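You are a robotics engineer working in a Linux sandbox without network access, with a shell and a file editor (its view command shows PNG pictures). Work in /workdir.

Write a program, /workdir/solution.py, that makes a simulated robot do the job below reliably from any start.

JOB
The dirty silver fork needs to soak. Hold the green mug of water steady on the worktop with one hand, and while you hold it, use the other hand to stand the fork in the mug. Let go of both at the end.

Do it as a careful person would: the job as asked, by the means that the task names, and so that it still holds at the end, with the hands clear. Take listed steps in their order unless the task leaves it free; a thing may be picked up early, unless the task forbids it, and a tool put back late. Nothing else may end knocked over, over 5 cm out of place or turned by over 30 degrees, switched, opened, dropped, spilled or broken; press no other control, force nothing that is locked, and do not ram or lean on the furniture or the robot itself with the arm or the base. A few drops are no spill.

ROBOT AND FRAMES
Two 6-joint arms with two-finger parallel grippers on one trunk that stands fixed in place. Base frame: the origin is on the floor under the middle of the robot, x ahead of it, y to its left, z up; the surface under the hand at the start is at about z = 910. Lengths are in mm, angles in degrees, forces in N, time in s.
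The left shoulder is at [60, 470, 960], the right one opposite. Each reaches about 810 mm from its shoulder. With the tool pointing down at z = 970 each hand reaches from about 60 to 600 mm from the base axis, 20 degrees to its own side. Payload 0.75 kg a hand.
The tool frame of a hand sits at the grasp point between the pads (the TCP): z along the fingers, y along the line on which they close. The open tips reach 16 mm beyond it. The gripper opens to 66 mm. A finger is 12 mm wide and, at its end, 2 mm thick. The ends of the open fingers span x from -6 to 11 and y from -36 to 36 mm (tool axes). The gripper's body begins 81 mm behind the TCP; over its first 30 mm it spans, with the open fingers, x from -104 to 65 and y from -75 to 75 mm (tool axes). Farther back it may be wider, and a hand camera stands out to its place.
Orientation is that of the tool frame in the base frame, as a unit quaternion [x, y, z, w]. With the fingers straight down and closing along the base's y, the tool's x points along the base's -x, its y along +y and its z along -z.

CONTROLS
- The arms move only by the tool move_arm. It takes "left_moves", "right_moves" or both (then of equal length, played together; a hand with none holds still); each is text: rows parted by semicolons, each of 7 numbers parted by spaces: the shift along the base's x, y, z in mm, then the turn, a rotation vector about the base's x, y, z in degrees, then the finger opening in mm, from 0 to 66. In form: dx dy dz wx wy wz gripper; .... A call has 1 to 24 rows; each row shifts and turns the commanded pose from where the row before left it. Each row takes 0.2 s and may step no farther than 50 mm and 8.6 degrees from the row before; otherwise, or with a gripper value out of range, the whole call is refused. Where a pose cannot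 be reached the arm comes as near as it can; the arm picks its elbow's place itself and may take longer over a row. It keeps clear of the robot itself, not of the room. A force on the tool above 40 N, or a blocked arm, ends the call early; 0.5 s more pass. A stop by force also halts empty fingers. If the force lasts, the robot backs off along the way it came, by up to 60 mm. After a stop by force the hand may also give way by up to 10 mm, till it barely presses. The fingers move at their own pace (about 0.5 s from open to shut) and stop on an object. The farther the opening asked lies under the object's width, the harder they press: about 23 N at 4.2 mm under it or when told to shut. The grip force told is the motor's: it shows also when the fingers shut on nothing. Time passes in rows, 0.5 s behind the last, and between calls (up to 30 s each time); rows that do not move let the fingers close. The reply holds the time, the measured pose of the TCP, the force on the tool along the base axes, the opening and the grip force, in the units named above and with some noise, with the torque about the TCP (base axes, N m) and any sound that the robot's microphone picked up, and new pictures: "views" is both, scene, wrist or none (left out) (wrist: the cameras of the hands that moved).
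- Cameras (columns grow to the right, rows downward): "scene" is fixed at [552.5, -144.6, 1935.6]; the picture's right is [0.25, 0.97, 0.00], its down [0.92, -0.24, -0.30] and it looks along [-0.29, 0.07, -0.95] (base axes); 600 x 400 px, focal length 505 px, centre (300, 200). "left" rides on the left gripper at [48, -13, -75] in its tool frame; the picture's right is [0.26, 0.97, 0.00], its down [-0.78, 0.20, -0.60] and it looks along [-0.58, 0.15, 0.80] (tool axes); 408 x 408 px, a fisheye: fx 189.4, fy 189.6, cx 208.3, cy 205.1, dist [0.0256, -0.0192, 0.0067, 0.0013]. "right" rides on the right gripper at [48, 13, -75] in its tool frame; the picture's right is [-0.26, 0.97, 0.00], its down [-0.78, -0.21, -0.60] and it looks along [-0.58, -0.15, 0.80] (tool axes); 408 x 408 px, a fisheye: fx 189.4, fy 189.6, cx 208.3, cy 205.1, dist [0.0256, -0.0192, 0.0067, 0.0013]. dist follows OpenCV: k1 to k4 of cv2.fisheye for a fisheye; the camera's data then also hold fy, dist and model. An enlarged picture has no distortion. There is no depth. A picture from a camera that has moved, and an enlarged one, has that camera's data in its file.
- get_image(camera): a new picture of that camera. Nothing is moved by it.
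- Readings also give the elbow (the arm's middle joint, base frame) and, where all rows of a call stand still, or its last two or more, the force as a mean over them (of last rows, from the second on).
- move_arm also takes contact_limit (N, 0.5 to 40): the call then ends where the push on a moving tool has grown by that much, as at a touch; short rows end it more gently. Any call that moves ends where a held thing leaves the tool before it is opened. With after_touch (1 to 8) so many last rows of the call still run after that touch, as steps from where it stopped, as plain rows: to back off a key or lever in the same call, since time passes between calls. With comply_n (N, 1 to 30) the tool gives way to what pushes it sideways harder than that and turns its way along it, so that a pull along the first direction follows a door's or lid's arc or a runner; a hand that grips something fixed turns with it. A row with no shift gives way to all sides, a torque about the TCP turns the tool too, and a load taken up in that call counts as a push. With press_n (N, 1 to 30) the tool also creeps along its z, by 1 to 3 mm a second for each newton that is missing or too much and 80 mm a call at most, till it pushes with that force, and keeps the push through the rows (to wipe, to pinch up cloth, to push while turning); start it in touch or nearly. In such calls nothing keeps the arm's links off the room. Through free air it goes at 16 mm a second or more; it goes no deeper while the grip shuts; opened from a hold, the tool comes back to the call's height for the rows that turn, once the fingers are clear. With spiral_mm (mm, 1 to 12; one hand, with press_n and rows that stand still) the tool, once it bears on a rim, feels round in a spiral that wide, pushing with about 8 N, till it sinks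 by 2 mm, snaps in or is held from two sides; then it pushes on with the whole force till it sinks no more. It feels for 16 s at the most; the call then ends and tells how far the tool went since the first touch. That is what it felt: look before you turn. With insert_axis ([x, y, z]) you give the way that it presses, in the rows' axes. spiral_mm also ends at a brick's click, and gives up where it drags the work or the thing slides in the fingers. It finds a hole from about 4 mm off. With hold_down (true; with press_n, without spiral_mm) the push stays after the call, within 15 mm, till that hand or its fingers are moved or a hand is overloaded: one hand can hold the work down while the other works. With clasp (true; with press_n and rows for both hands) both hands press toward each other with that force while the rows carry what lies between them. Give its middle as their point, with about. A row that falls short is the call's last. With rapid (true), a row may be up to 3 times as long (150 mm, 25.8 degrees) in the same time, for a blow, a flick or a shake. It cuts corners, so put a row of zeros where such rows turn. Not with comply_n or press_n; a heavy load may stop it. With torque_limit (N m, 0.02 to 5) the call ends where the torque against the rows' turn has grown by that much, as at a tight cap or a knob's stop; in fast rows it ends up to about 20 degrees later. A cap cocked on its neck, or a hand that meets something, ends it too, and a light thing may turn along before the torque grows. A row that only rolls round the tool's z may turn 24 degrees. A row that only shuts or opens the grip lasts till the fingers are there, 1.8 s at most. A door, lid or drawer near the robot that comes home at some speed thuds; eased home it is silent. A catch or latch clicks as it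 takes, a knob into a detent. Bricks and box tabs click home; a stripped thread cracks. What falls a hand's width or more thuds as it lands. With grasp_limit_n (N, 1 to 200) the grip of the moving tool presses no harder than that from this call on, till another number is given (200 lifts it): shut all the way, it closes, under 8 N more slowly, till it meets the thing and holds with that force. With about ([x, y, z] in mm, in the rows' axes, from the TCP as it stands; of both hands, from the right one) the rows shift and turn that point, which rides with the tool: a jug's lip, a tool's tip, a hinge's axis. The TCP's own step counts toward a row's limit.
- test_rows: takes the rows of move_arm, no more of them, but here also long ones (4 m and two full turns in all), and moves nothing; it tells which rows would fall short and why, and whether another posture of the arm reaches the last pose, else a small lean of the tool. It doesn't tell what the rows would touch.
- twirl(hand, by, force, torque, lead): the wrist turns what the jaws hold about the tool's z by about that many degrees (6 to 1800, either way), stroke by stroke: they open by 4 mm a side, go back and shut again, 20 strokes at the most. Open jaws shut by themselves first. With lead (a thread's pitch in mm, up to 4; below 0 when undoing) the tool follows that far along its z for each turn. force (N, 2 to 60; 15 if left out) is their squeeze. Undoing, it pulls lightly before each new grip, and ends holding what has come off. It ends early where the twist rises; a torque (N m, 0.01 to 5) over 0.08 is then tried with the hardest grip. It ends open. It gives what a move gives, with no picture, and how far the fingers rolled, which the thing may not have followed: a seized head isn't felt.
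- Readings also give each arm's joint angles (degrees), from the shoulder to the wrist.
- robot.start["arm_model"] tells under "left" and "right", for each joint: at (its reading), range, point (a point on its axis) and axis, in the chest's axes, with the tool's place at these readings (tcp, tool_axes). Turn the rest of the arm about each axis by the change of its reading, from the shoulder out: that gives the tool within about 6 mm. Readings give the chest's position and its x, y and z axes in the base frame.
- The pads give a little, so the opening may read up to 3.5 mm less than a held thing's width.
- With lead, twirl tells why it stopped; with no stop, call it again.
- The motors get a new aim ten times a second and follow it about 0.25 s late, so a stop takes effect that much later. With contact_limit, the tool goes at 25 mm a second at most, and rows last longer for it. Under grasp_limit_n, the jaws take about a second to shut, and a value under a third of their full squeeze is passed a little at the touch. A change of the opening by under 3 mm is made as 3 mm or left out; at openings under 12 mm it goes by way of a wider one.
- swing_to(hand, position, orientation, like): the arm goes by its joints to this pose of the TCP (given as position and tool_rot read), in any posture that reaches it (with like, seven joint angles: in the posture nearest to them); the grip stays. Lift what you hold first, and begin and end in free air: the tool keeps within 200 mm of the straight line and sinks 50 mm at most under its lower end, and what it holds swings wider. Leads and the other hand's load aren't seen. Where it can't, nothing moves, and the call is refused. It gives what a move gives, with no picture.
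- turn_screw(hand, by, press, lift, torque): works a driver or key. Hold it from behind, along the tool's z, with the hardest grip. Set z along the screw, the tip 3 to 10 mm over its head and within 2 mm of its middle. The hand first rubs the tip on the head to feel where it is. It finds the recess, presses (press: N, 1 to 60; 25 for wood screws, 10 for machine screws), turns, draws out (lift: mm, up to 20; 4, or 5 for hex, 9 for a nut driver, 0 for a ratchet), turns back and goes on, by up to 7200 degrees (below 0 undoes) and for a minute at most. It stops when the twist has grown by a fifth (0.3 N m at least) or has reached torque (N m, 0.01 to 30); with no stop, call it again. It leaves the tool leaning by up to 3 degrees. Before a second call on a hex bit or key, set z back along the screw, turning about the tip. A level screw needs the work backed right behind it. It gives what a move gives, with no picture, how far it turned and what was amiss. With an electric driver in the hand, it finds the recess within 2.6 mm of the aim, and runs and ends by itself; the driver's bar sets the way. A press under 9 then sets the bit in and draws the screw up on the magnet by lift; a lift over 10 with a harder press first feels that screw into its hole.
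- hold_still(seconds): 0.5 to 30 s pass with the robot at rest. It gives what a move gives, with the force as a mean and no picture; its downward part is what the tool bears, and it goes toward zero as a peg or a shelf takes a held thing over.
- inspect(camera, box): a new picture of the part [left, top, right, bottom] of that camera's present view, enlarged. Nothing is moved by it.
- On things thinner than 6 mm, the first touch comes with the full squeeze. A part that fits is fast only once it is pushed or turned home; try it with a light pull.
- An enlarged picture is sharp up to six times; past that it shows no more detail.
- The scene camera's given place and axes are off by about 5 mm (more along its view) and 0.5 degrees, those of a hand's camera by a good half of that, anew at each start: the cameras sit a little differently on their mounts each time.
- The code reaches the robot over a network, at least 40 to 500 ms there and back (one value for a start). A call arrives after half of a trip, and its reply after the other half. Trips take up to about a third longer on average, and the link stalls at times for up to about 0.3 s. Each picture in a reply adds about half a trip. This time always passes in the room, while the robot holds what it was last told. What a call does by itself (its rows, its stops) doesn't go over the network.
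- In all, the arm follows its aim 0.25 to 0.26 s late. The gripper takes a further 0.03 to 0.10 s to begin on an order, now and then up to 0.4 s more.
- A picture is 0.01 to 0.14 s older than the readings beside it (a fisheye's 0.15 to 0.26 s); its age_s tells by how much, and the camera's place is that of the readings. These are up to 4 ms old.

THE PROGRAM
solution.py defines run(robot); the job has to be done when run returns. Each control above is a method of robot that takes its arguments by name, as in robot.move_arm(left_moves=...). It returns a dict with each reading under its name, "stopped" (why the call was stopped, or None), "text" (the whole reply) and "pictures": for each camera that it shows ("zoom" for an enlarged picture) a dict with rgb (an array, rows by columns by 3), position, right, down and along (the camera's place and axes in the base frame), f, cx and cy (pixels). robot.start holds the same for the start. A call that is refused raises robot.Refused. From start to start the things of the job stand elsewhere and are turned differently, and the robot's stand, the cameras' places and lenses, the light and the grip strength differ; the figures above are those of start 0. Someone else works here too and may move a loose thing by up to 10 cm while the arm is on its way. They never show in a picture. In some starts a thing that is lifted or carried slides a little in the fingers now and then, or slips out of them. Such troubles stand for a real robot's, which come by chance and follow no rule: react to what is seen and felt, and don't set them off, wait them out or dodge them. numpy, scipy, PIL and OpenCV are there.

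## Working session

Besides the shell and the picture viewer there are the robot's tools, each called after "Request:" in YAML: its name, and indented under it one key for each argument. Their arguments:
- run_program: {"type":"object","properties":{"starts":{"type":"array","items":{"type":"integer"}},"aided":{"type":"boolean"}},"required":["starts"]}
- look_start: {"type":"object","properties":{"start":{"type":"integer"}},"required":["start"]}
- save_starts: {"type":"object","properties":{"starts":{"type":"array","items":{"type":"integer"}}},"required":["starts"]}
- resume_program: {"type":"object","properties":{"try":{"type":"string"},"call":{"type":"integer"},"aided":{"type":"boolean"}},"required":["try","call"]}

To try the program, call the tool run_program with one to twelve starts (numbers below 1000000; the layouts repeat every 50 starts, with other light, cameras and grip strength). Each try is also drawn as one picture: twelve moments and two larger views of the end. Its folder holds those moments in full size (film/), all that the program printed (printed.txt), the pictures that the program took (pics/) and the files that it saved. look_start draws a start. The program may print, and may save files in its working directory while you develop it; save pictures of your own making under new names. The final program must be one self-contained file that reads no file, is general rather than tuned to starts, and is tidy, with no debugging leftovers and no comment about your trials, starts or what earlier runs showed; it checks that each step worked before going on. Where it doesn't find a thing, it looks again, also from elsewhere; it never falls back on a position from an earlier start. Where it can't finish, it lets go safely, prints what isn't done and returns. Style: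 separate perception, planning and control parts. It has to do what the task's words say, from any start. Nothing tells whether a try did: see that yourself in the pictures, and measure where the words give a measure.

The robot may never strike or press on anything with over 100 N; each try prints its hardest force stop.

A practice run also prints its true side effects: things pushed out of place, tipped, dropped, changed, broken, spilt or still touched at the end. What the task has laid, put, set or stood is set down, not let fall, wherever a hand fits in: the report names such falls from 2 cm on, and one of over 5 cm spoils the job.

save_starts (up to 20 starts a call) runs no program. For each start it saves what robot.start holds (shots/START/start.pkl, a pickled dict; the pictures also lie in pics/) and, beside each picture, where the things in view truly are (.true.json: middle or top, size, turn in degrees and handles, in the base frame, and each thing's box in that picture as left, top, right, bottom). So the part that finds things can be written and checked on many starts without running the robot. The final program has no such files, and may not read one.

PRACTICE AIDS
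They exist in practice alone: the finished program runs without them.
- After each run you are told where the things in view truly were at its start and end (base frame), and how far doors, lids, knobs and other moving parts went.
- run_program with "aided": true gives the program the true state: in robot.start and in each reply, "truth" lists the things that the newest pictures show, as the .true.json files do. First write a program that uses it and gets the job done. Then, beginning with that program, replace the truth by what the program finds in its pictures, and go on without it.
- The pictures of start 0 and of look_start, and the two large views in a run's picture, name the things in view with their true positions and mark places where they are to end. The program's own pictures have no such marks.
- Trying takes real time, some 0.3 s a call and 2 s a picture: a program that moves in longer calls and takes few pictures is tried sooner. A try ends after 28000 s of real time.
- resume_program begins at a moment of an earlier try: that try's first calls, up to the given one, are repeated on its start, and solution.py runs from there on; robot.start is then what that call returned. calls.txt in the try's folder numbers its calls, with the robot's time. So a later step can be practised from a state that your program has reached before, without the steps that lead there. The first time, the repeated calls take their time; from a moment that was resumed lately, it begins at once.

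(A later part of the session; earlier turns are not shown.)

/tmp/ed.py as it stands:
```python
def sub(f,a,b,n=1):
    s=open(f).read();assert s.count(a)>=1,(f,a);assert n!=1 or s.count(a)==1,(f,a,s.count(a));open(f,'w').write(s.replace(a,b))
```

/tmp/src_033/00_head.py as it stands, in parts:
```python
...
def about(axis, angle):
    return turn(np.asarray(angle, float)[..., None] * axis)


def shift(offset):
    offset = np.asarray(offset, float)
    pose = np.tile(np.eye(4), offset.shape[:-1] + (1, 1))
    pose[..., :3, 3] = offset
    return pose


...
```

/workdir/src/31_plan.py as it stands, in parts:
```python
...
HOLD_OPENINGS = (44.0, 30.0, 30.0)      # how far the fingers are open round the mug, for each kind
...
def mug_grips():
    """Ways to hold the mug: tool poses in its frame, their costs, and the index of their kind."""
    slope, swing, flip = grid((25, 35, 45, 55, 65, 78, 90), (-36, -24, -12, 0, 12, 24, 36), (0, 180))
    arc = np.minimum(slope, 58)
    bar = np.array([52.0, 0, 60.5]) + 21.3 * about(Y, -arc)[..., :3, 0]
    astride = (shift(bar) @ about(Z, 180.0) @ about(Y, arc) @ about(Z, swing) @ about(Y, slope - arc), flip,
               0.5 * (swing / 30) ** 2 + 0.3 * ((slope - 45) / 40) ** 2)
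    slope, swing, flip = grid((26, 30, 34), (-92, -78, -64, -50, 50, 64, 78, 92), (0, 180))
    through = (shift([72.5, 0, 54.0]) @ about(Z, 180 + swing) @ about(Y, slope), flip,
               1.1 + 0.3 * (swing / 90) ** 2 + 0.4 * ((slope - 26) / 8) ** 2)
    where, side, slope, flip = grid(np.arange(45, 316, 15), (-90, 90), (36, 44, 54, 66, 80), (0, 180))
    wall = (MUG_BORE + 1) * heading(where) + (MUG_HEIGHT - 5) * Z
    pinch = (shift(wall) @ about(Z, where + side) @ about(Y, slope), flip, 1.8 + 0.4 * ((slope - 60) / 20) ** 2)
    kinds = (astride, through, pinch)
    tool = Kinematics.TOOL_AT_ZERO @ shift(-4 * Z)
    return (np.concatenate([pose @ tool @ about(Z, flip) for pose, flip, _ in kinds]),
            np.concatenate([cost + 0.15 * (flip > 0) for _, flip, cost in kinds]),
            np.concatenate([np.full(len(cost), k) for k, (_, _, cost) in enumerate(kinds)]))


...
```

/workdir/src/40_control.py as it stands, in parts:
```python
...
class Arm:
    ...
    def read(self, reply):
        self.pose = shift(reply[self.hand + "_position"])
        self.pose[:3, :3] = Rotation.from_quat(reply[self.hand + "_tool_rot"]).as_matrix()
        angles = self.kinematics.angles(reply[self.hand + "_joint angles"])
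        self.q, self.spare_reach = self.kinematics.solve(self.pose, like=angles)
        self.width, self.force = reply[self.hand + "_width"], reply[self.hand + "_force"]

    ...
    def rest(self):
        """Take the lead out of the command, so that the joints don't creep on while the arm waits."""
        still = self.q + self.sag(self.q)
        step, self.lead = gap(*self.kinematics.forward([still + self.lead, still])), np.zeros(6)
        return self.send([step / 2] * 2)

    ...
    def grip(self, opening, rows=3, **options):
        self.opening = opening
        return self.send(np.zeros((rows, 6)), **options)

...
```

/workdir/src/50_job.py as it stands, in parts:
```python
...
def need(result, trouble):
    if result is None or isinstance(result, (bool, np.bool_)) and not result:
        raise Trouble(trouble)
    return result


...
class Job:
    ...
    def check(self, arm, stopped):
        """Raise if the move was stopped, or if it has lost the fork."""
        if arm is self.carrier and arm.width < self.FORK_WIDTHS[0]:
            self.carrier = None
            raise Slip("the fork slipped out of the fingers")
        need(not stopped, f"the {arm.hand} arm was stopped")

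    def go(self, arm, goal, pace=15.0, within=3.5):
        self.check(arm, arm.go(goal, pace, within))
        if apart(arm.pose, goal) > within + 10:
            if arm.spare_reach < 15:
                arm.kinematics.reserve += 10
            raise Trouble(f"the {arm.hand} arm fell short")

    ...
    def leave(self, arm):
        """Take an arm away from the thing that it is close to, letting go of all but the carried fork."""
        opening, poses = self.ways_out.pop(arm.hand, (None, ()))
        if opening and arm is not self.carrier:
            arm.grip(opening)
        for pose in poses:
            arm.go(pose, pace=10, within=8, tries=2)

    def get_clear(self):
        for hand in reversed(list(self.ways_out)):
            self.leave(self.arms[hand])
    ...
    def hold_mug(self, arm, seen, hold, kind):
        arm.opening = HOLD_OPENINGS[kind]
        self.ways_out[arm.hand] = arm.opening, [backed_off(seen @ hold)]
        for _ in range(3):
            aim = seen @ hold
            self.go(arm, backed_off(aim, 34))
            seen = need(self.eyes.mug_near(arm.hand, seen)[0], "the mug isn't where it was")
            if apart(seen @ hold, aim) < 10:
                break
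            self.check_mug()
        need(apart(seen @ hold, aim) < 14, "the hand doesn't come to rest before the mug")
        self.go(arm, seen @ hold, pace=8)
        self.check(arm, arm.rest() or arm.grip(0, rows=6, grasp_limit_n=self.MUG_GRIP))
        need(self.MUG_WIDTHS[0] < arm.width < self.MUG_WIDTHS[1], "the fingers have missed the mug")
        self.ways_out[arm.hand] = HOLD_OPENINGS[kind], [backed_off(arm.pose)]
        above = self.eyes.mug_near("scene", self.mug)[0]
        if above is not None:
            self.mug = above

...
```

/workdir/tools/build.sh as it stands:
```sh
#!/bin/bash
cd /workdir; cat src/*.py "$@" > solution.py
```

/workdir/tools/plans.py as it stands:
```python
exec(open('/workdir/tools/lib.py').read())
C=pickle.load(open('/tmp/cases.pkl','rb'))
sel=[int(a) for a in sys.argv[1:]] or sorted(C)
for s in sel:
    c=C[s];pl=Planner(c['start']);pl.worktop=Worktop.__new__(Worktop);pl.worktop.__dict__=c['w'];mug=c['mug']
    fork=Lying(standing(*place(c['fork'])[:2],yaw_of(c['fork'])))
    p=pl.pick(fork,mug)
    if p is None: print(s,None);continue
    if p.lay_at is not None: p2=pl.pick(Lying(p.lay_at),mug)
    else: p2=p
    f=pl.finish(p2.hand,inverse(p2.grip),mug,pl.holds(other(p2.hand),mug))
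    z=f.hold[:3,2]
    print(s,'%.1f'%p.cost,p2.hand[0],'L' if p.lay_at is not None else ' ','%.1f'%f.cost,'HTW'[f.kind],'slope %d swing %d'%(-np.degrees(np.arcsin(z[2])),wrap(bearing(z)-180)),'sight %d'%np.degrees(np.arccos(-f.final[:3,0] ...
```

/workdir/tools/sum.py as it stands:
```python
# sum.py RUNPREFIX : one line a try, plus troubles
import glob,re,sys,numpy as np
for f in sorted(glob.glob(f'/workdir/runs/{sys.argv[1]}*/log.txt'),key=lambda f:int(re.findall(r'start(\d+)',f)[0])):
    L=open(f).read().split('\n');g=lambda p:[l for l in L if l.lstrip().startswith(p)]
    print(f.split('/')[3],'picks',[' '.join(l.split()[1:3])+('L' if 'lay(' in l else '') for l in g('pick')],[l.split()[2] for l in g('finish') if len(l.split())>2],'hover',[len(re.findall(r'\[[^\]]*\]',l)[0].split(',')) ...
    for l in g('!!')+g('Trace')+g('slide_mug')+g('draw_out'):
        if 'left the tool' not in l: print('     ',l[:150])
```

View /workdir/view/v.png

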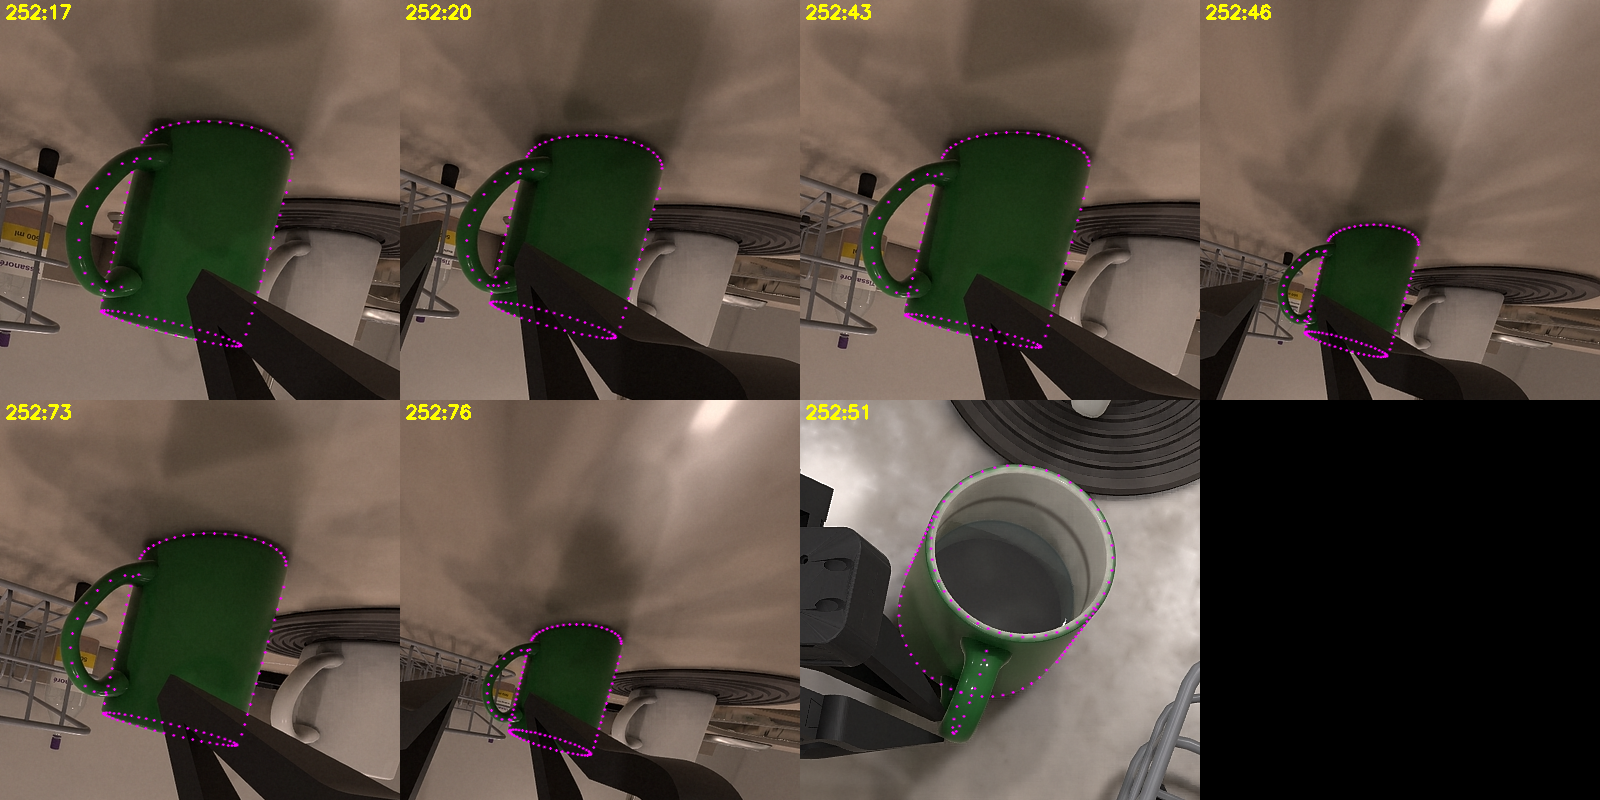

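```bash
cd /workdir && python3 - <<'E'
exec(open('/tmp/ed.py').read())
sub('src/31_plan.py','''    through = (shift([72.5, 0, 54.0]) @ about(Z, 180 + swing) @ about(Y, slope), flip,
''','''    through = (shift([72.5, 0, 55.0]) @ about(Z, 180 + swing) @ about(Y, slope) @ shift(6 * X), flip,
''')
sub('src/50_job.py','''        self.go(arm, seen @ hold, pace=8)
        self.check(arm, arm.rest() or arm.grip(0, rows=6, grasp_limit_n=self.MUG_GRIP))
        need(self.MUG_WIDTHS[0] < arm.width < self.MUG_WIDTHS[1], "the fingers have missed the mug")
''','''        for deeper in (0, 9):
            self.go(arm, seen @ hold @ shift(deeper * Z), pace=8)
            self.check(arm, arm.rest() or arm.grip(0, rows=6, grasp_limit_n=self.MUG_GRIP))
            if arm.width > self.MUG_WIDTHS[0]:
                break
            arm.grip(HOLD_OPENINGS[kind])
        need(arm.width < self.MUG_WIDTHS[1], "the fingers have missed the mug")
''')
E
grep -n -B2 -A3 "stop right 137" runs/034_start302/log.txt | cut -c1-250; python3 tools/trace.py 034_start302 122 142 | cut -c1-200; cat tools/forceT.py
```

```text
56-    touch True moved [  0.   1. -17.  -0.  -1.  -0.] above limit 34 w 9.0
57-lower_fork 
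58:!! stop right 137 stopped in row 3 (right hand): the force on the tool passed its limit at 40 N (the reading q [51. 56. 36. -2. 18. -7.]
59-    mug [144] [15, 43, 0, 0, 0, -102] 0.54 0.97  
60-find_mug_again (558 178 910 y-102) | F 531 198 1005 y-15 t122 z917 M 565 190 y-101
61-    mug [146] [0, 0, 0, 0, 0, 0] 0.56 0.97  
124 lower_fo l 8 cmd [  9.  15. -35.   0.   1.   1.] g 0.0 pos [ 514.  209. 1159.] q [  38.   -0.  114. -141.   36.  145.] F [ 0. -1.  6.] w 9.0  
125 lower_fo l 8 cmd [0. 0. 0. 0. 0. 0.] g 0.0 pos [ 514.  209. 1148.] q [  38.    1.  115. -142.   38.  147.] F [ 1. -1.  7.] w 9.0  P
126 lower_fo l 8 cmd [0. 0. 0. 0. 0. 0.] g 0.0 pos [ 514.  209. 1141.] q [  38.    1.  116. -143.   39.  148.] F [ 0. -0.  8.] w 9.0  P
127 lower_fo l 8 cmd [0. 0. 0. 0. 0. 0.] g 0.0 pos [ 514.  209. 1134.] q [  38.    2.  116. -144.   40.  149.] F [ 1. -0.  7.] w 9.0  P
128 lower_fo l 8 cmd [0. 0. 0. 0. 0. 0.] g 0.0 pos [ 514.  209. 1128.] q [  38.    2.  117. -145.   41.  150.] F [ 2. -2.  7.] w 9.0  P
129 lower_fo l 8 cmd [0. 0. 0. 0. 0. 0.] g 0.0 pos [ 514.  210. 1120.] q [  38.    3.  118. -146.   42.  152.] F [ 1. -1.  8.] w 9.0  P
130 lower_fo l 10 cmd [ 10.  -2. -45.  -0.   0.   0.] g 0.0 pos [ 522.  207. 1074.] q [  38.   10.  120. -151.   49.  158.] F [ 1. -2.  7.] w 9.0  
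131 lower_fo l 8 cmd [0. 0. 0. 0. 0. 0.] g 0.0 pos [ 523.  208. 1058.] q [  38.   12.  120. -152.   53.  161.] F [ 1. -1. 10.] w 9.0  P
132 lower_fo l 8 cmd [0. 0. 0. 0. 0. 0.] g 0.0 pos [ 522.  208. 1057.] q [  38.   13.  121. -152.   54.  161.] F [ 1. -2. 10.] w 9.0  P
133 lower_fo l 3 cmd [0. 0. 0. 0. 0. 0.] g 34.0 pos [ 522.  208. 1057.] q [  38.   13.  121. -152.   54.  161.] F [ 3. -2.  2.] w 33.9  
134 lower_fo l 8 cmd [-47.  15.  15.  -2.  -2.   0.] g 34.0 pos [ 481.  220. 1050.] q [  40.    8.  130. -150.   58.  162.] F [12. -9. -7.] w 33.9  
135 lower_fo l 10 cmd [ 0. -3. 66. -0. -0. -0.] g 34.0 pos [ 479.  219. 1112.] q [  41.   -1.  125. -144.   47.  152.] F [  1.  -1. -11.] w 33.9  
136  r 3 cmd [0. 0. 0. 0. 0. 0.] g 44.0 pos [548. 127. 987.] q [51. 58. 35. -2. 19. -6.] F [-2. -2.  0.] w 44.2  
137  r 16 cmd [-41. -48.  31.   0.  -1.   0.] g 44.0 pos [546. 126. 990.] q [51. 56. 36. -2. 18. -7.] F [-21. -28.  -3.] w 44.2 stopped in row 3 (right hand): the force on the tool passed  
138 check_en l 24 cmd [-123.  286.   40.  -29.   59.   36.] g 66.0 pos [ 359.  507. 1151.] q [ -2. -28. 104.  -7.  75.   2.] F [ 2. -1. -8.] w 65.9  
139 check_en l 8 cmd [-37. -69.  76.  -8. -14. -34.] g 66.0 pos [ 321.  437. 1229.] q [-12. -36.  99.  26.  81. -34.] F [ 4. -3. -8.] w 65.9  
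140 check_en l 3 cmd [ 1.  4.  9. -1. -1. -0.] g 66.0 pos [ 320.  440. 1241.] q [-15. -36.  97.  29.  83. -36.] F [ -2.  -3. -11.] w 65.9  
141 check_en r 24 cmd [ -56. -494.  246.   -7.   18.  -25.] g 66.0 pos [ 500. -363. 1239.] q [  6.  -7.  77.  18.  63. -26.] F [17.  1. 11.] w 65.9  
_mg=mug_grips
def mug_grips():
    g,c,k=_mg();slope=-np.degrees(np.arcsin(g[:,2,2]))
    return g,np.where(k==1,c-1.2*((slope-28)/15)**2-0.5,c+2.0),k
```

```bash
cd /workdir && python3 - <<'E'
exec(open('/tmp/ed.py').read())
sub('src/50_job.py','''        for pose in poses:
            arm.go(pose, pace=10, within=8, tries=2)
''','''        for pose in poses:
            for _ in range(3):  # near full stretch, the joints' friction can pass for a push and stop the arm
                if not arm.go(pose, pace=10, within=8, tries=2):
                    break
''')
E
cat > tools/forceT.py <<'E'
_mg=mug_grips
def mug_grips():
    g,c,k=_mg()
    return g,np.where(k==1,c-0.5,c+2.0),k
E
awk 'length>120{print FILENAME": "FNR}' src/*.py; python3 tools/plans.py 0 24 32 2; tools/build.sh tools/forceT.py tools/dev.py tools/devrun.py
```

```text
0 2.6 l   2.6 T slope 26 swing -78 sight 40
24 2.2 l L 0.4 H slope 40 swing 32 sight 37
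32 2.8 r   2.3 H slope 59 swing 99 sight 25
2 10.6 r L 7.9 W slope 53 swing -165 sight 16
```

Request:
run_program:
  starts: [252,136,88,89,224,232,235,200]
  aided: true

```text
start 252: the program ran to its end; ended at 247 s after 116 calls; force stops 0; side effects: none; picture: runs/035_start252/film.png
truly, at the start (base frame, mm): dirty mug middle [582.0, 194.0, 957.0], turned -90.0 degrees; dirty fork middle [455.0, 37.0, 921.0], turned 173.0 degrees; mug coffee top [582.0, 212.0, 917.0], turned -90.0 degrees; dirty spoon middle [400.0, -243.0, 919.0], turned -90.0 degrees; dishwasher program dial middle [290.0, 179.0, 777.0], turned to 0.0 degrees (shut 0.0, open 240.0); dirty mug middle [590.0, 362.0, 963.0], turned -90.0 degrees; cereal bowl middle [635.0, -575.0, 944.0], turned -90.0 degrees; round trivet middle [588.0, 376.0, 913.0], turned -90.0 degrees; top drawer middle [512.0, -462.0, 779.0], slid to 0.0 (shut 0.0, open 475.0); cucumber end middle [651.0, -575.0, 924.0], turned -90.0 degrees; dirty tumbler middle [590.0, -715.0, 956.0], turned -90.0 degrees
truly, at the end (base frame, mm): dirty mug middle [569.0, 163.0, 957.0], turned -98.0 degrees; dirty fork middle [597.0, 172.0, 998.0], turned 163.0 degrees; mug coffee top [572.0, 181.0, 917.0], turned -98.0 degrees; sink stopper middle [335.0, 621.0, 918.0], turned -105.0 degrees; dirty spoon middle [400.0, -243.0, 919.0], turned -90.0 degrees; dirty mug middle [590.0, 362.0, 963.0], turned -90.0 degrees; round trivet middle [588.0, 376.0, 913.0], turned -90.0 degrees
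truly, parts that move: dishwasher program dial turns from 0 (shut) to 240 (open) degrees: 0 at the start, 0 to 0 on the way, 0 at the end; top drawer slides from 0 (shut) to 475 (open) mm: 0 at the start, 0 to 0 on the way, 0 at the end; disposer button slides from 0 (shut) to 6 (open) mm: -0 at the start, -0 to -0 on the way, -0 at the end
Done: the fork stands in the mug, and both hands are clear.

start 136: the program ran to its end; ended at 127 s after 62 calls; force stops 0; side effects: none; picture: runs/035_start136/film.png
truly, at the start (base frame, mm): dirty mug middle [427.0, 299.0, 957.0], turned 58.0 degrees; dirty fork middle [579.0, -37.0, 921.0], turned 60.0 degrees; mug coffee top [417.0, 284.0, 917.0], turned 58.0 degrees; dirty spoon middle [400.0, -237.0, 919.0], turned -90.0 degrees; dirty mug middle [590.0, 362.0, 963.0], turned -90.0 degrees; round trivet middle [588.0, 376.0, 913.0], turned -90.0 degrees; sink stopper middle [335.0, 621.0, 918.0], turned -105.0 degrees; dishwasher program dial middle [290.0, 179.0, 777.0], turned to 0.0 degrees (shut 0.0, open 240.0); cereal bowl middle [635.0, -575.0, 944.0], turned -90.0 degrees; top drawer middle [512.0, -462.0, 779.0], slid to 0.0 (shut 0.0, open 475.0); cucumber end middle [651.0, -575.0, 924.0], turned -90.0 degrees; dirty tumbler middle [590.0, -715.0, 956.0], turned -90.0 degrees
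truly, at the end (base frame, mm): dirty mug middle [433.0, 296.0, 957.0], turned 55.0 degrees; dirty fork middle [406.0, 258.0, 996.0], turned 56.0 degrees; mug coffee top [422.0, 281.0, 917.0], turned 55.0 degrees; dirty spoon middle [400.0, -237.0, 919.0], turned -90.0 degrees; sink stopper middle [335.0, 621.0, 918.0], turned -105.0 degrees; dirty mug middle [590.0, 362.0, 963.0], turned -90.0 degrees; round trivet middle [588.0, 376.0, 913.0], turned -90.0 degrees
truly, parts that move: dishwasher program dial turns from 0 (shut) to 240 (open) degrees: 0 at the start, 0 to 0 on the way, 0 at the end; top drawer slides from 0 (shut) to 475 (open) mm: 0 at the start, 0 to 0 on the way, 0 at the end; disposer button slides from 0 (shut) to 6 (open) mm: -0 at the start, -0 to -0 on the way, -0 at the end
Done: the fork stands in the mug, and both hands are clear.

start 88: the program ran to its end; ended at 162 s after 79 calls; force stops 0; side effects: none; picture: runs/035_start88/film.png
truly, at the start (base frame, mm): dirty mug middle [328.0, 271.0, 957.0], turned 160.0 degrees; dirty fork middle [462.0, 37.0, 921.0], turned 15.0 degrees; mug coffee top [345.0, 265.0, 917.0], turned 160.0 degrees; dirty spoon middle [350.0, -217.0, 919.0], turned -90.0 degrees; dirty mug middle [540.0, 362.0, 963.0], turned -90.0 degrees; round trivet middle [538.0, 376.0, 913.0], turned -90.0 degrees; carrot end middle [573.0, -559.0, 924.0], turned -90.0 degrees; cereal bowl middle [585.0, -575.0, 944.0], turned -90.0 degrees; carrot end middle [571.0, -590.0, 924.0], turned -90.0 degrees; cucumber end middle [601.0, -575.0, 924.0], turned -90.0 degrees; dishwasher program dial middle [240.0, 179.0, 777.0], turned to 0.0 degrees (shut 0.0, open 240.0); sink stopper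 middle [285.0, 621.0, 918.0], turned -105.0 degrees; dirty tumbler middle [540.0, -715.0, 956.0], turned -90.0 degrees; top drawer middle [462.0, -462.0, 779.0], slid to 0.0 (shut 0.0, open 475.0); dirty dinner plate middle [625.0, -355.0, 922.0], turned -90.0 degrees
truly, at the end (base frame, mm): dirty mug middle [326.0, 272.0, 957.0], turned 157.0 degrees; dirty fork middle [347.0, 234.0, 1000.0], turned 78.0 degrees; mug coffee top [343.0, 265.0, 917.0], turned 157.0 degrees; dirty mug middle [540.0, 362.0, 963.0], turned -90.0 degrees; sink stopper middle [285.0, 621.0, 918.0], turned -105.0 degrees; dirty spoon middle [350.0, -217.0, 919.0], turned -90.0 degrees; round trivet middle [538.0, 376.0, 913.0], turned -90.0 degrees; cereal bowl middle [585.0, -575.0, 944.0], turned -90.0 degrees; carrot end middle [573.0, -559.0, 924.0], turned -90.0 degrees; carrot end middle [571.0, -590.0, 924.0], turned -90.0 degrees; cucumber end middle [601.0, -575.0, 924.0], turned -90.0 degrees; dirty dinner plate middle [625.0, -355.0, 922.0], turned -90.0 degrees
truly, parts that move: dishwasher program dial turns from 0 (shut) to 240 (open) degrees: 0 at the start, 0 to 0 on the way, 0 at the end; top drawer slides from 0 (shut) to 475 (open) mm: 0 at the start, 0 to 0 on the way, 0 at the end; disposer button slides from 0 (shut) to 6 (open) mm: -0 at the start, -0 to -0 on the way, -0 at the end; dishwasher power button slides from 0 (shut) to 2 (open) mm: -0 at the start, -0 to -0 on the way, -0 at the end
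Done: the fork stands in the mug, and both hands are clear.

start 89: the program ran to its end; ended at 130 s after 70 calls; force stops 0; side effects: none; picture: runs/035_start89/film.png
truly, at the start (base frame, mm): dirty mug middle [389.0, 104.0, 957.0], turned -172.0 degrees; dirty fork middle [416.0, -34.0, 921.0], turned 1.0 degrees; dirty spoon middle [386.0, -350.0, 919.0], turned -90.0 degrees; dirty mug middle [540.0, 362.0, 963.0], turned -90.0 degrees; carrot end middle [573.0, -559.0, 924.0], turned -90.0 degrees; cereal bowl middle [585.0, -575.0, 944.0], turned -90.0 degrees; carrot end middle [571.0, -590.0, 924.0], turned -90.0 degrees; dishwasher program dial middle [240.0, 179.0, 777.0], turned to 0.0 degrees (shut 0.0, open 240.0); round trivet middle [538.0, 376.0, 913.0], turned -90.0 degrees; cucumber end middle [601.0, -575.0, 924.0], turned -90.0 degrees; dirty tumbler middle [540.0, -715.0, 956.0], turned -90.0 degrees; top drawer middle [462.0, -462.0, 779.0], slid to 0.0 (shut 0.0, open 475.0); dirty dinner plate middle [625.0, -355.0, 922.0], turned -90.0 degrees
truly, at the end (base frame, mm): dirty mug middle [389.0, 104.0, 957.0], turned -172.0 degrees; dirty fork middle [407.0, 78.0, 996.0], turned 92.0 degrees; mug coffee top [407.0, 106.0, 917.0], turned -172.0 degrees; dirty spoon middle [386.0, -350.0, 919.0], turned -90.0 degrees; dirty mug middle [540.0, 362.0, 963.0], turned -90.0 degrees; round trivet middle [538.0, 376.0, 913.0], turned -90.0 degrees; carrot end middle [573.0, -559.0, 924.0], turned -90.0 degrees; cereal bowl middle [585.0, -575.0, 944.0], turned -90.0 degrees; carrot end middle [571.0, -590.0, 924.0], turned -90.0 degrees; cucumber end middle [601.0, -575.0, 924.0], turned -90.0 degrees
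truly, parts that move: dishwasher program dial turns from 0 (shut) to 240 (open) degrees: 0 at the start, 0 to 0 on the way, 0 at the end; top drawer slides from 0 (shut) to 475 (open) mm: 0 at the start, 0 to 0 on the way, 0 at the end; disposer button slides from 0 (shut) to 6 (open) mm: -0 at the start, -0 to -0 on the way, -0 at the end
Done: the fork stands in the mug, and both hands are clear.

start 224: the program ran to its end; ended at 126 s after 61 calls; force stops 0; side effects: none; picture: runs/035_start224/film.png
truly, at the start (base frame, mm): dirty mug middle [527.0, 10.0, 957.0], turned -151.0 degrees; dirty fork middle [436.0, -239.0, 921.0], turned -113.0 degrees; mug coffee top [543.0, 19.0, 917.0], turned -151.0 degrees; dirty spoon middle [350.0, -391.0, 919.0], turned -90.0 degrees; dirty mug middle [540.0, 212.0, 963.0], turned -90.0 degrees; round trivet middle [538.0, 226.0, 913.0], turned -90.0 degrees
truly, at the end (base frame, mm): dirty mug middle [527.0, 10.0, 957.0], turned -151.0 degrees; dirty fork middle [536.0, -9.0, 996.0], turned 78.0 degrees; mug coffee top [543.0, 19.0, 917.0], turned -151.0 degrees; dirty spoon middle [350.0, -391.0, 919.0], turned -90.0 degrees; sink stopper middle [285.0, 471.0, 918.0], turned -105.0 degrees; dirty mug middle [540.0, 212.0, 963.0], turned -90.0 degrees; dirty dinner plate middle [625.0, -505.0, 922.0], turned -90.0 degrees; tap spout middle [716.0, 649.0, 1225.0], turned to 50.0 degrees (shut -50.0, open 50.0); round trivet middle [538.0, 226.0, 913.0], turned -90.0 degrees
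truly, parts that move: tap spout turns from -50 (shut) to 50 (open) degrees: 50 at the start, 50 to 50 on the way, 50 at the end; disposer button slides from 0 (shut) to 6 (open) mm: -0 at the start, -0 to -0 on the way, -0 at the end; soap pump slides from 0 (shut) to 14 (open) mm: -0 at the start, -0 to -0 on the way, -0 at the end; soap pump collar turns from 0 (shut) to 70 (open) degrees: 0 at the start, 0 to 0 on the way, 0 at the end; tap lever turns from 0 (shut) to 30 (open) degrees: 0 at the start, 0 to 0 on the way, 0 at the end
Done: the fork stands in the mug, and both hands are clear.

start 232: the program ran to its end; ended at 159 s after 81 calls; force stops 0; side effects: none; picture: runs/035_start232/film.png
truly, at the start (base frame, mm): dirty mug middle [443.0, 138.0, 957.0], turned -10.0 degrees; dirty fork middle [367.0, 25.0, 921.0], turned -15.0 degrees; mug coffee top [425.0, 141.0, 917.0], turned -10.0 degrees; dirty spoon middle [400.0, -282.0, 919.0], turned -90.0 degrees; dirty mug middle [590.0, 312.0, 963.0], turned -90.0 degrees; dishwasher program dial middle [290.0, 129.0, 777.0], turned to 0.0 degrees (shut 0.0, open 240.0); round trivet middle [588.0, 326.0, 913.0], turned -90.0 degrees; cereal bowl middle [635.0, -625.0, 944.0], turned -90.0 degrees; sink stopper middle [335.0, 571.0, 918.0], turned -105.0 degrees; top drawer middle [512.0, -512.0, 779.0], slid to 0.0 (shut 0.0, open 475.0); cucumber end middle [651.0, -625.0, 924.0], turned -90.0 degrees; dirty dinner plate middle [675.0, -405.0, 922.0], turned -90.0 degrees
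truly, at the end (base frame, mm): dirty mug middle [437.0, 149.0, 957.0], turned -5.0 degrees; dirty fork middle [396.0, 167.0, 996.0], turned -36.0 degrees; mug coffee top [419.0, 151.0, 917.0], turned -5.0 degrees; dirty spoon middle [400.0, -282.0, 919.0], turned -90.0 degrees; sink stopper middle [335.0, 571.0, 918.0], turned -105.0 degrees; dirty mug middle [590.0, 312.0, 963.0], turned -90.0 degrees; round trivet middle [588.0, 326.0, 913.0], turned -90.0 degrees
truly, parts that move: dishwasher program dial turns from 0 (shut) to 240 (open) degrees: 0 at the start, 0 to 0 on the way, 0 at the end; top drawer slides from 0 (shut) to 475 (open) mm: 0 at the start, 0 to 0 on the way, 0 at the end; disposer button slides from 0 (shut) to 6 (open) mm: -0 at the start, -0 to -0 on the way, -0 at the end
Done: the fork stands in the mug, and both hands are clear.

start 235: the program ran to its end; ended at 204 s after 88 calls; force stops 0; side effects: none; picture: runs/035_start235/film.png
truly, at the start (base frame, mm): dirty mug middle [489.0, 110.0, 957.0], turned 133.0 degrees; dirty fork middle [508.0, -130.0, 921.0], turned 162.0 degrees; mug coffee top [501.0, 97.0, 917.0], turned 133.0 degrees; dirty spoon middle [450.0, -300.0, 919.0], turned -90.0 degrees; dishwasher program dial middle [340.0, 129.0, 777.0], turned to 0.0 degrees (shut 0.0, open 240.0); dirty mug middle [640.0, 312.0, 963.0], turned -90.0 degrees; round trivet middle [638.0, 326.0, 913.0], turned -90.0 degrees
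truly, at the end (base frame, mm): dirty mug middle [489.0, 110.0, 957.0], turned 133.0 degrees; dirty fork middle [475.0, 106.0, 999.0], turned -6.0 degrees; mug coffee top [501.0, 97.0, 917.0], turned 133.0 degrees; sink stopper middle [385.0, 571.0, 918.0], turned -105.0 degrees; dirty spoon middle [450.0, -300.0, 919.0], turned -90.0 degrees; dirty mug middle [640.0, 312.0, 963.0], turned -90.0 degrees
truly, parts that move: dishwasher program dial turns from 0 (shut) to 240 (open) degrees: 0 at the start, 0 to 0 on the way, 0 at the end; dishwasher start button slides from 0 (shut) to 2 (open) mm: -0 at the start, -0 to -0 on the way, -0 at the end; dishwasher power button slides from 0 (shut) to 2 (open) mm: -0 at the start, -0 to -0 on the way, -0 at the end; top drawer slides from 0 (shut) to 475 (open) mm: 0 at the start, 0 to 0 on the way, 0 at the end; second drawer slides from 0 (shut) to 475 (open) mm: 0 at the start, 0 to 0 on the way, 0 at the end; disposer button slides from 0 (shut) to 6 (open) mm: -0 at the start, -0 to -0 on the way, -0 at the end
Done: the fork stands in the mug, and both hands are clear.

start 200: the program ran to its end; ended at 125 s after 57 calls; force stops 0; side effects: none; picture: runs/035_start200/film.png
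truly, at the start (base frame, mm): dirty mug middle [410.0, 220.0, 957.0], turned -43.0 degrees; dirty fork middle [447.0, -51.0, 921.0], turned -40.0 degrees; dirty spoon middle [400.0, -283.0, 919.0], turned -90.0 degrees; dirty mug middle [590.0, 362.0, 963.0], turned -90.0 degrees; round trivet middle [588.0, 376.0, 913.0], turned -90.0 degrees; carrot end middle [623.0, -559.0, 924.0], turned -90.0 degrees; cereal bowl middle [635.0, -575.0, 944.0], turned -90.0 degrees; sink stopper middle [335.0, 621.0, 918.0], turned -105.0 degrees; carrot end middle [621.0, -590.0, 924.0], turned -90.0 degrees; dishwasher program dial middle [290.0, 179.0, 777.0], turned to 0.0 degrees (shut 0.0, open 240.0); top drawer middle [512.0, -462.0, 779.0], slid to 0.0 (shut 0.0, open 475.0); cucumber end middle [651.0, -575.0, 924.0], turned -90.0 degrees; dirty tumbler middle [590.0, -715.0, 956.0], turned -90.0 degrees
truly, at the end (base frame, mm): dirty mug middle [411.0, 218.0, 957.0], turned -43.0 degrees; dirty fork middle [423.0, 225.0, 998.0], turned 167.0 degrees; mug coffee top [398.0, 231.0, 917.0], turned -43.0 degrees; dirty spoon middle [400.0, -283.0, 919.0], turned -90.0 degrees; sink stopper middle [335.0, 621.0, 918.0], turned -105.0 degrees; dirty mug middle [590.0, 362.0, 963.0], turned -90.0 degrees; round trivet middle [588.0, 376.0, 913.0], turned -90.0 degrees
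truly, parts that move: dishwasher program dial turns from 0 (shut) to 240 (open) degrees: 0 at the start, 0 to 0 on the way, 0 at the end; top drawer slides from 0 (shut) to 475 (open) mm: 0 at the start, 0 to 0 on the way, 0 at the end; disposer button slides from 0 (shut) to 6 (open) mm: -0 at the start, -0 to -0 on the way, -0 at the end
Done: the fork stands in the mug, and both hands are clear.
```

```bash
cd /workdir; python3 tools/sum.py 035 | cut -c1-220; python3 /tmp/q2.py 35; grep -vE "^    (fork) " runs/035_start232/log.txt | cut -c1-170 | tail -32
```

```text
035_start88 picks ['1.4 right', '1.4 right'] ['T'] hover [3] ['[  4. -22.   6.]'] stand [] calls 110 real 265 clock 160.3
      !! take_fork the fork slipped out of the fingers | F 454 34 921 y15 t0 z910 M 345 264 y160
      draw_out [-21.  -5.  -0.]
035_start89 picks ['1.3 right', '1.3 right'] ['T'] hover [3] ['[-14.  -0.  -2.]'] stand [] calls 100 real 237 clock 129.2
      !! take_fork the fork isn't where it was | F 367 -71 921 y2 t0 z910 M 407 106 y-172
035_start136 picks ['3.8 right'] ['T'] hover [3] ['[-13.  20.   3.]'] stand [] calls 86 real 231 clock 125.7
      draw_out [-22. -38.  -0.]
035_start200 picks ['2.3 left'] ['T'] hover [3] ['[  3. -19.  -4.]'] stand [] calls 79 real 221 clock 123.8
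035_start224 picks ['2.2 right'] ['T'] hover [3] ['[ 1. -8.  6.]'] stand [] calls 83 real 235 clock 125.2
035_start232 picks ['2.9 left', '2.9 left'] ['T'] hover [3] ['[ -3. -10.  14.]'] stand [] calls 112 real 294 clock 158.0
      !! take_fork the fork isn't where it was | F 405 -60 921 y-12 t0 z910 M 424 141 y-9
035_start235 picks ['3.9 rightL', '4.6 rightL', '2.4 right'] ['T'] hover [3] ['[-1. 25. -1.]'] stand [] calls 128 real 353 clock 201.7
      !! take_fork the fork isn't where it was | F 561 -179 921 y162 t0 z910 M 501 96 y133
      draw_out [-42.  14.   0.]
035_start252 picks ['11.7 leftL', '5.8 leftL', '5.8 rightL', '3.9 left'] ['H'] hover [3] ['[ 3. -3.  6.]'] stand [] calls 167 real 453 clock 246.1
      !! take_fork the fork isn't where it was | F 397 -17 921 y173 t0 z910 M 572 180 y-96
      slide_mug left 1 [-19.5 -33.8   0. ] | F 455 37 921 y173 t0 z910 M 572 180 y-96
H 035_start252 r w14.7 at [68. -1. 75.] slope 22 swing  -26 cam 1 | moved  2.5 y -1 | end  1.6 y -2
T 035_start136 l w14.4 at [75. -4. 51.] slope 30 swing   92 cam 1 | moved  3.6 y  1 | end  3.5 y  1
T 035_start200 r w13.4 at [70.  5. 51.] slope 26 swing  -77 cam 1 | moved  1.4 y  0 | end  2.2 y  0
T 035_start224 l w12.0 at [69.  5. 56.] slope 29 swing  -64 cam 1 | moved  0.0 y  0 | end  0.0 y  0
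T 035_start232 r w16.0 at [70.  7. 50.] slope 25 swing  -91 cam 1 | moved  0.3 y  1 | end  3.0 y -2
T 035_start235 l w16.3 at [68.  4. 52.] slope 29 swing  -49 cam 1 | moved  0.0 y  0 | end  0.0 y  0
T 035_start252 l w15.4 at [73.  5. 51.] slope 25 swing  -78 cam 1 | moved  3.0 y  1 | end 32.9 y -8
T 035_start88  l w14.0 at [69. -4. 51.] slope 30 swing   49 cam 1 | moved  1.4 y -3 | end  2.4 y -3
T 035_start89  l w12.7 at [66.  6. 54.] slope 29 swing  -50 cam 1 | moved  0.0 y  0 | end  0.0 y  0
!! take_fork the fork isn't where it was | F 405 -60 921 y-12 t0 z910 M 424 141 y-9
    mug [30] [31, 21, 0, 0, 0, -9] 0.56 0.84  
    mug [27] [1, 0, 0, 0, 0, -1] 0.35 0.61  
    mug [27] [1, 0, 0, 0, 0, -1] 0.35 0.61  
    mug [28] [3, -33, 0, 0, 0, -1] 0.33 0.69  
    mug [29] [4, 102, 0, 0, 0, 1] 0.28 0.34  
survey fork(403 -58 910 y-12) lie0 mug(422 144 910 y-9) front 280.0 | F 405 -60 921 y-12 t0 z910 M 424 141 y-9
pick 2.9 left  x-52 pitch 60 cant 0 cam -1
    touch True moved [ -0.  -2. -11.  -1.  -1.  -1.] above limit 17 w 34.0
    held_fork [52] [0, 1, 4, 0, 0, -1] 0.65 0.48  
take_fork w 9.0 | F 406 -59 967 y-13 t1 z955 M 424 141 y-9
    mug [55] [31, 21, 0, 0, 0, -9] 0.54 0.85  
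find_mug_again (422 144 910 y-9) | F 406 -59 967 y-13 t1 z956 M 424 141 y-9
finish 2.9 T facing 150
    held_fork [59] [-1, 1, 4, 0, -2, 1] 0.72 0.62  
    mug [63] [0, 0, 0, 0, 0, 0] 0.58 0.9  
    mug [66] [21, -3, 24, 2, 0, -2] 0.47 1.64  
    mug [69] [16, -9, 15, 3, 0, 1] 0.37 1.49  
    mug [71] [0, 1, 0, 0, 0, 0] 0.6 0.89  
    raised_fork [63, 66, 69] [-3, -10, 14, 1, -1, -2] [0.55, 0.34, 0.45] [0.44, 0.07, 0.04] tips [ 414.  137. 1053.] | F 383 153 1140 y-31 t119 z1050 M 424 142 y-9
approach_mug err [ -3. -10.  14.]
    mug [79] [-3, 4, 1, 2, 1, -4] 0.36 1.05  
    mug [85] [-3, 9, 0, 0, 0, 6] 0.61 0.57  
hold_mug w 16.0 | F 382 153 1141 y-31 t119 z1051 M 421 149 y-2
    touch False moved [ -2.   5. -39.  -1.  -1.   0.] above limit -2 w 8.8
    touch True moved [  1.  -0. -13.  -0.  -1.   0.] above limit 39 w 8.8
lower_fork 
    mug [108] [33, 23, 0, 0, 0, -4] 0.56 0.76  
find_mug_again (416 154 910 y-4) | F 396 167 996 y-36 t133 z917 M 418 150 y-5
    mug [110] [0, 0, 0, 0, 0, 0] 0.58 0.88  
check_end | F 396 167 996 y-36 t133 z917 M 418 150 y-5
calls 112 real 294 clock 158.0
```

```bash
cd /workdir && tools/build.sh tools/dev.py tools/devrun.py; cp -r src /tmp/src_035
```

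```text
(no output)
```

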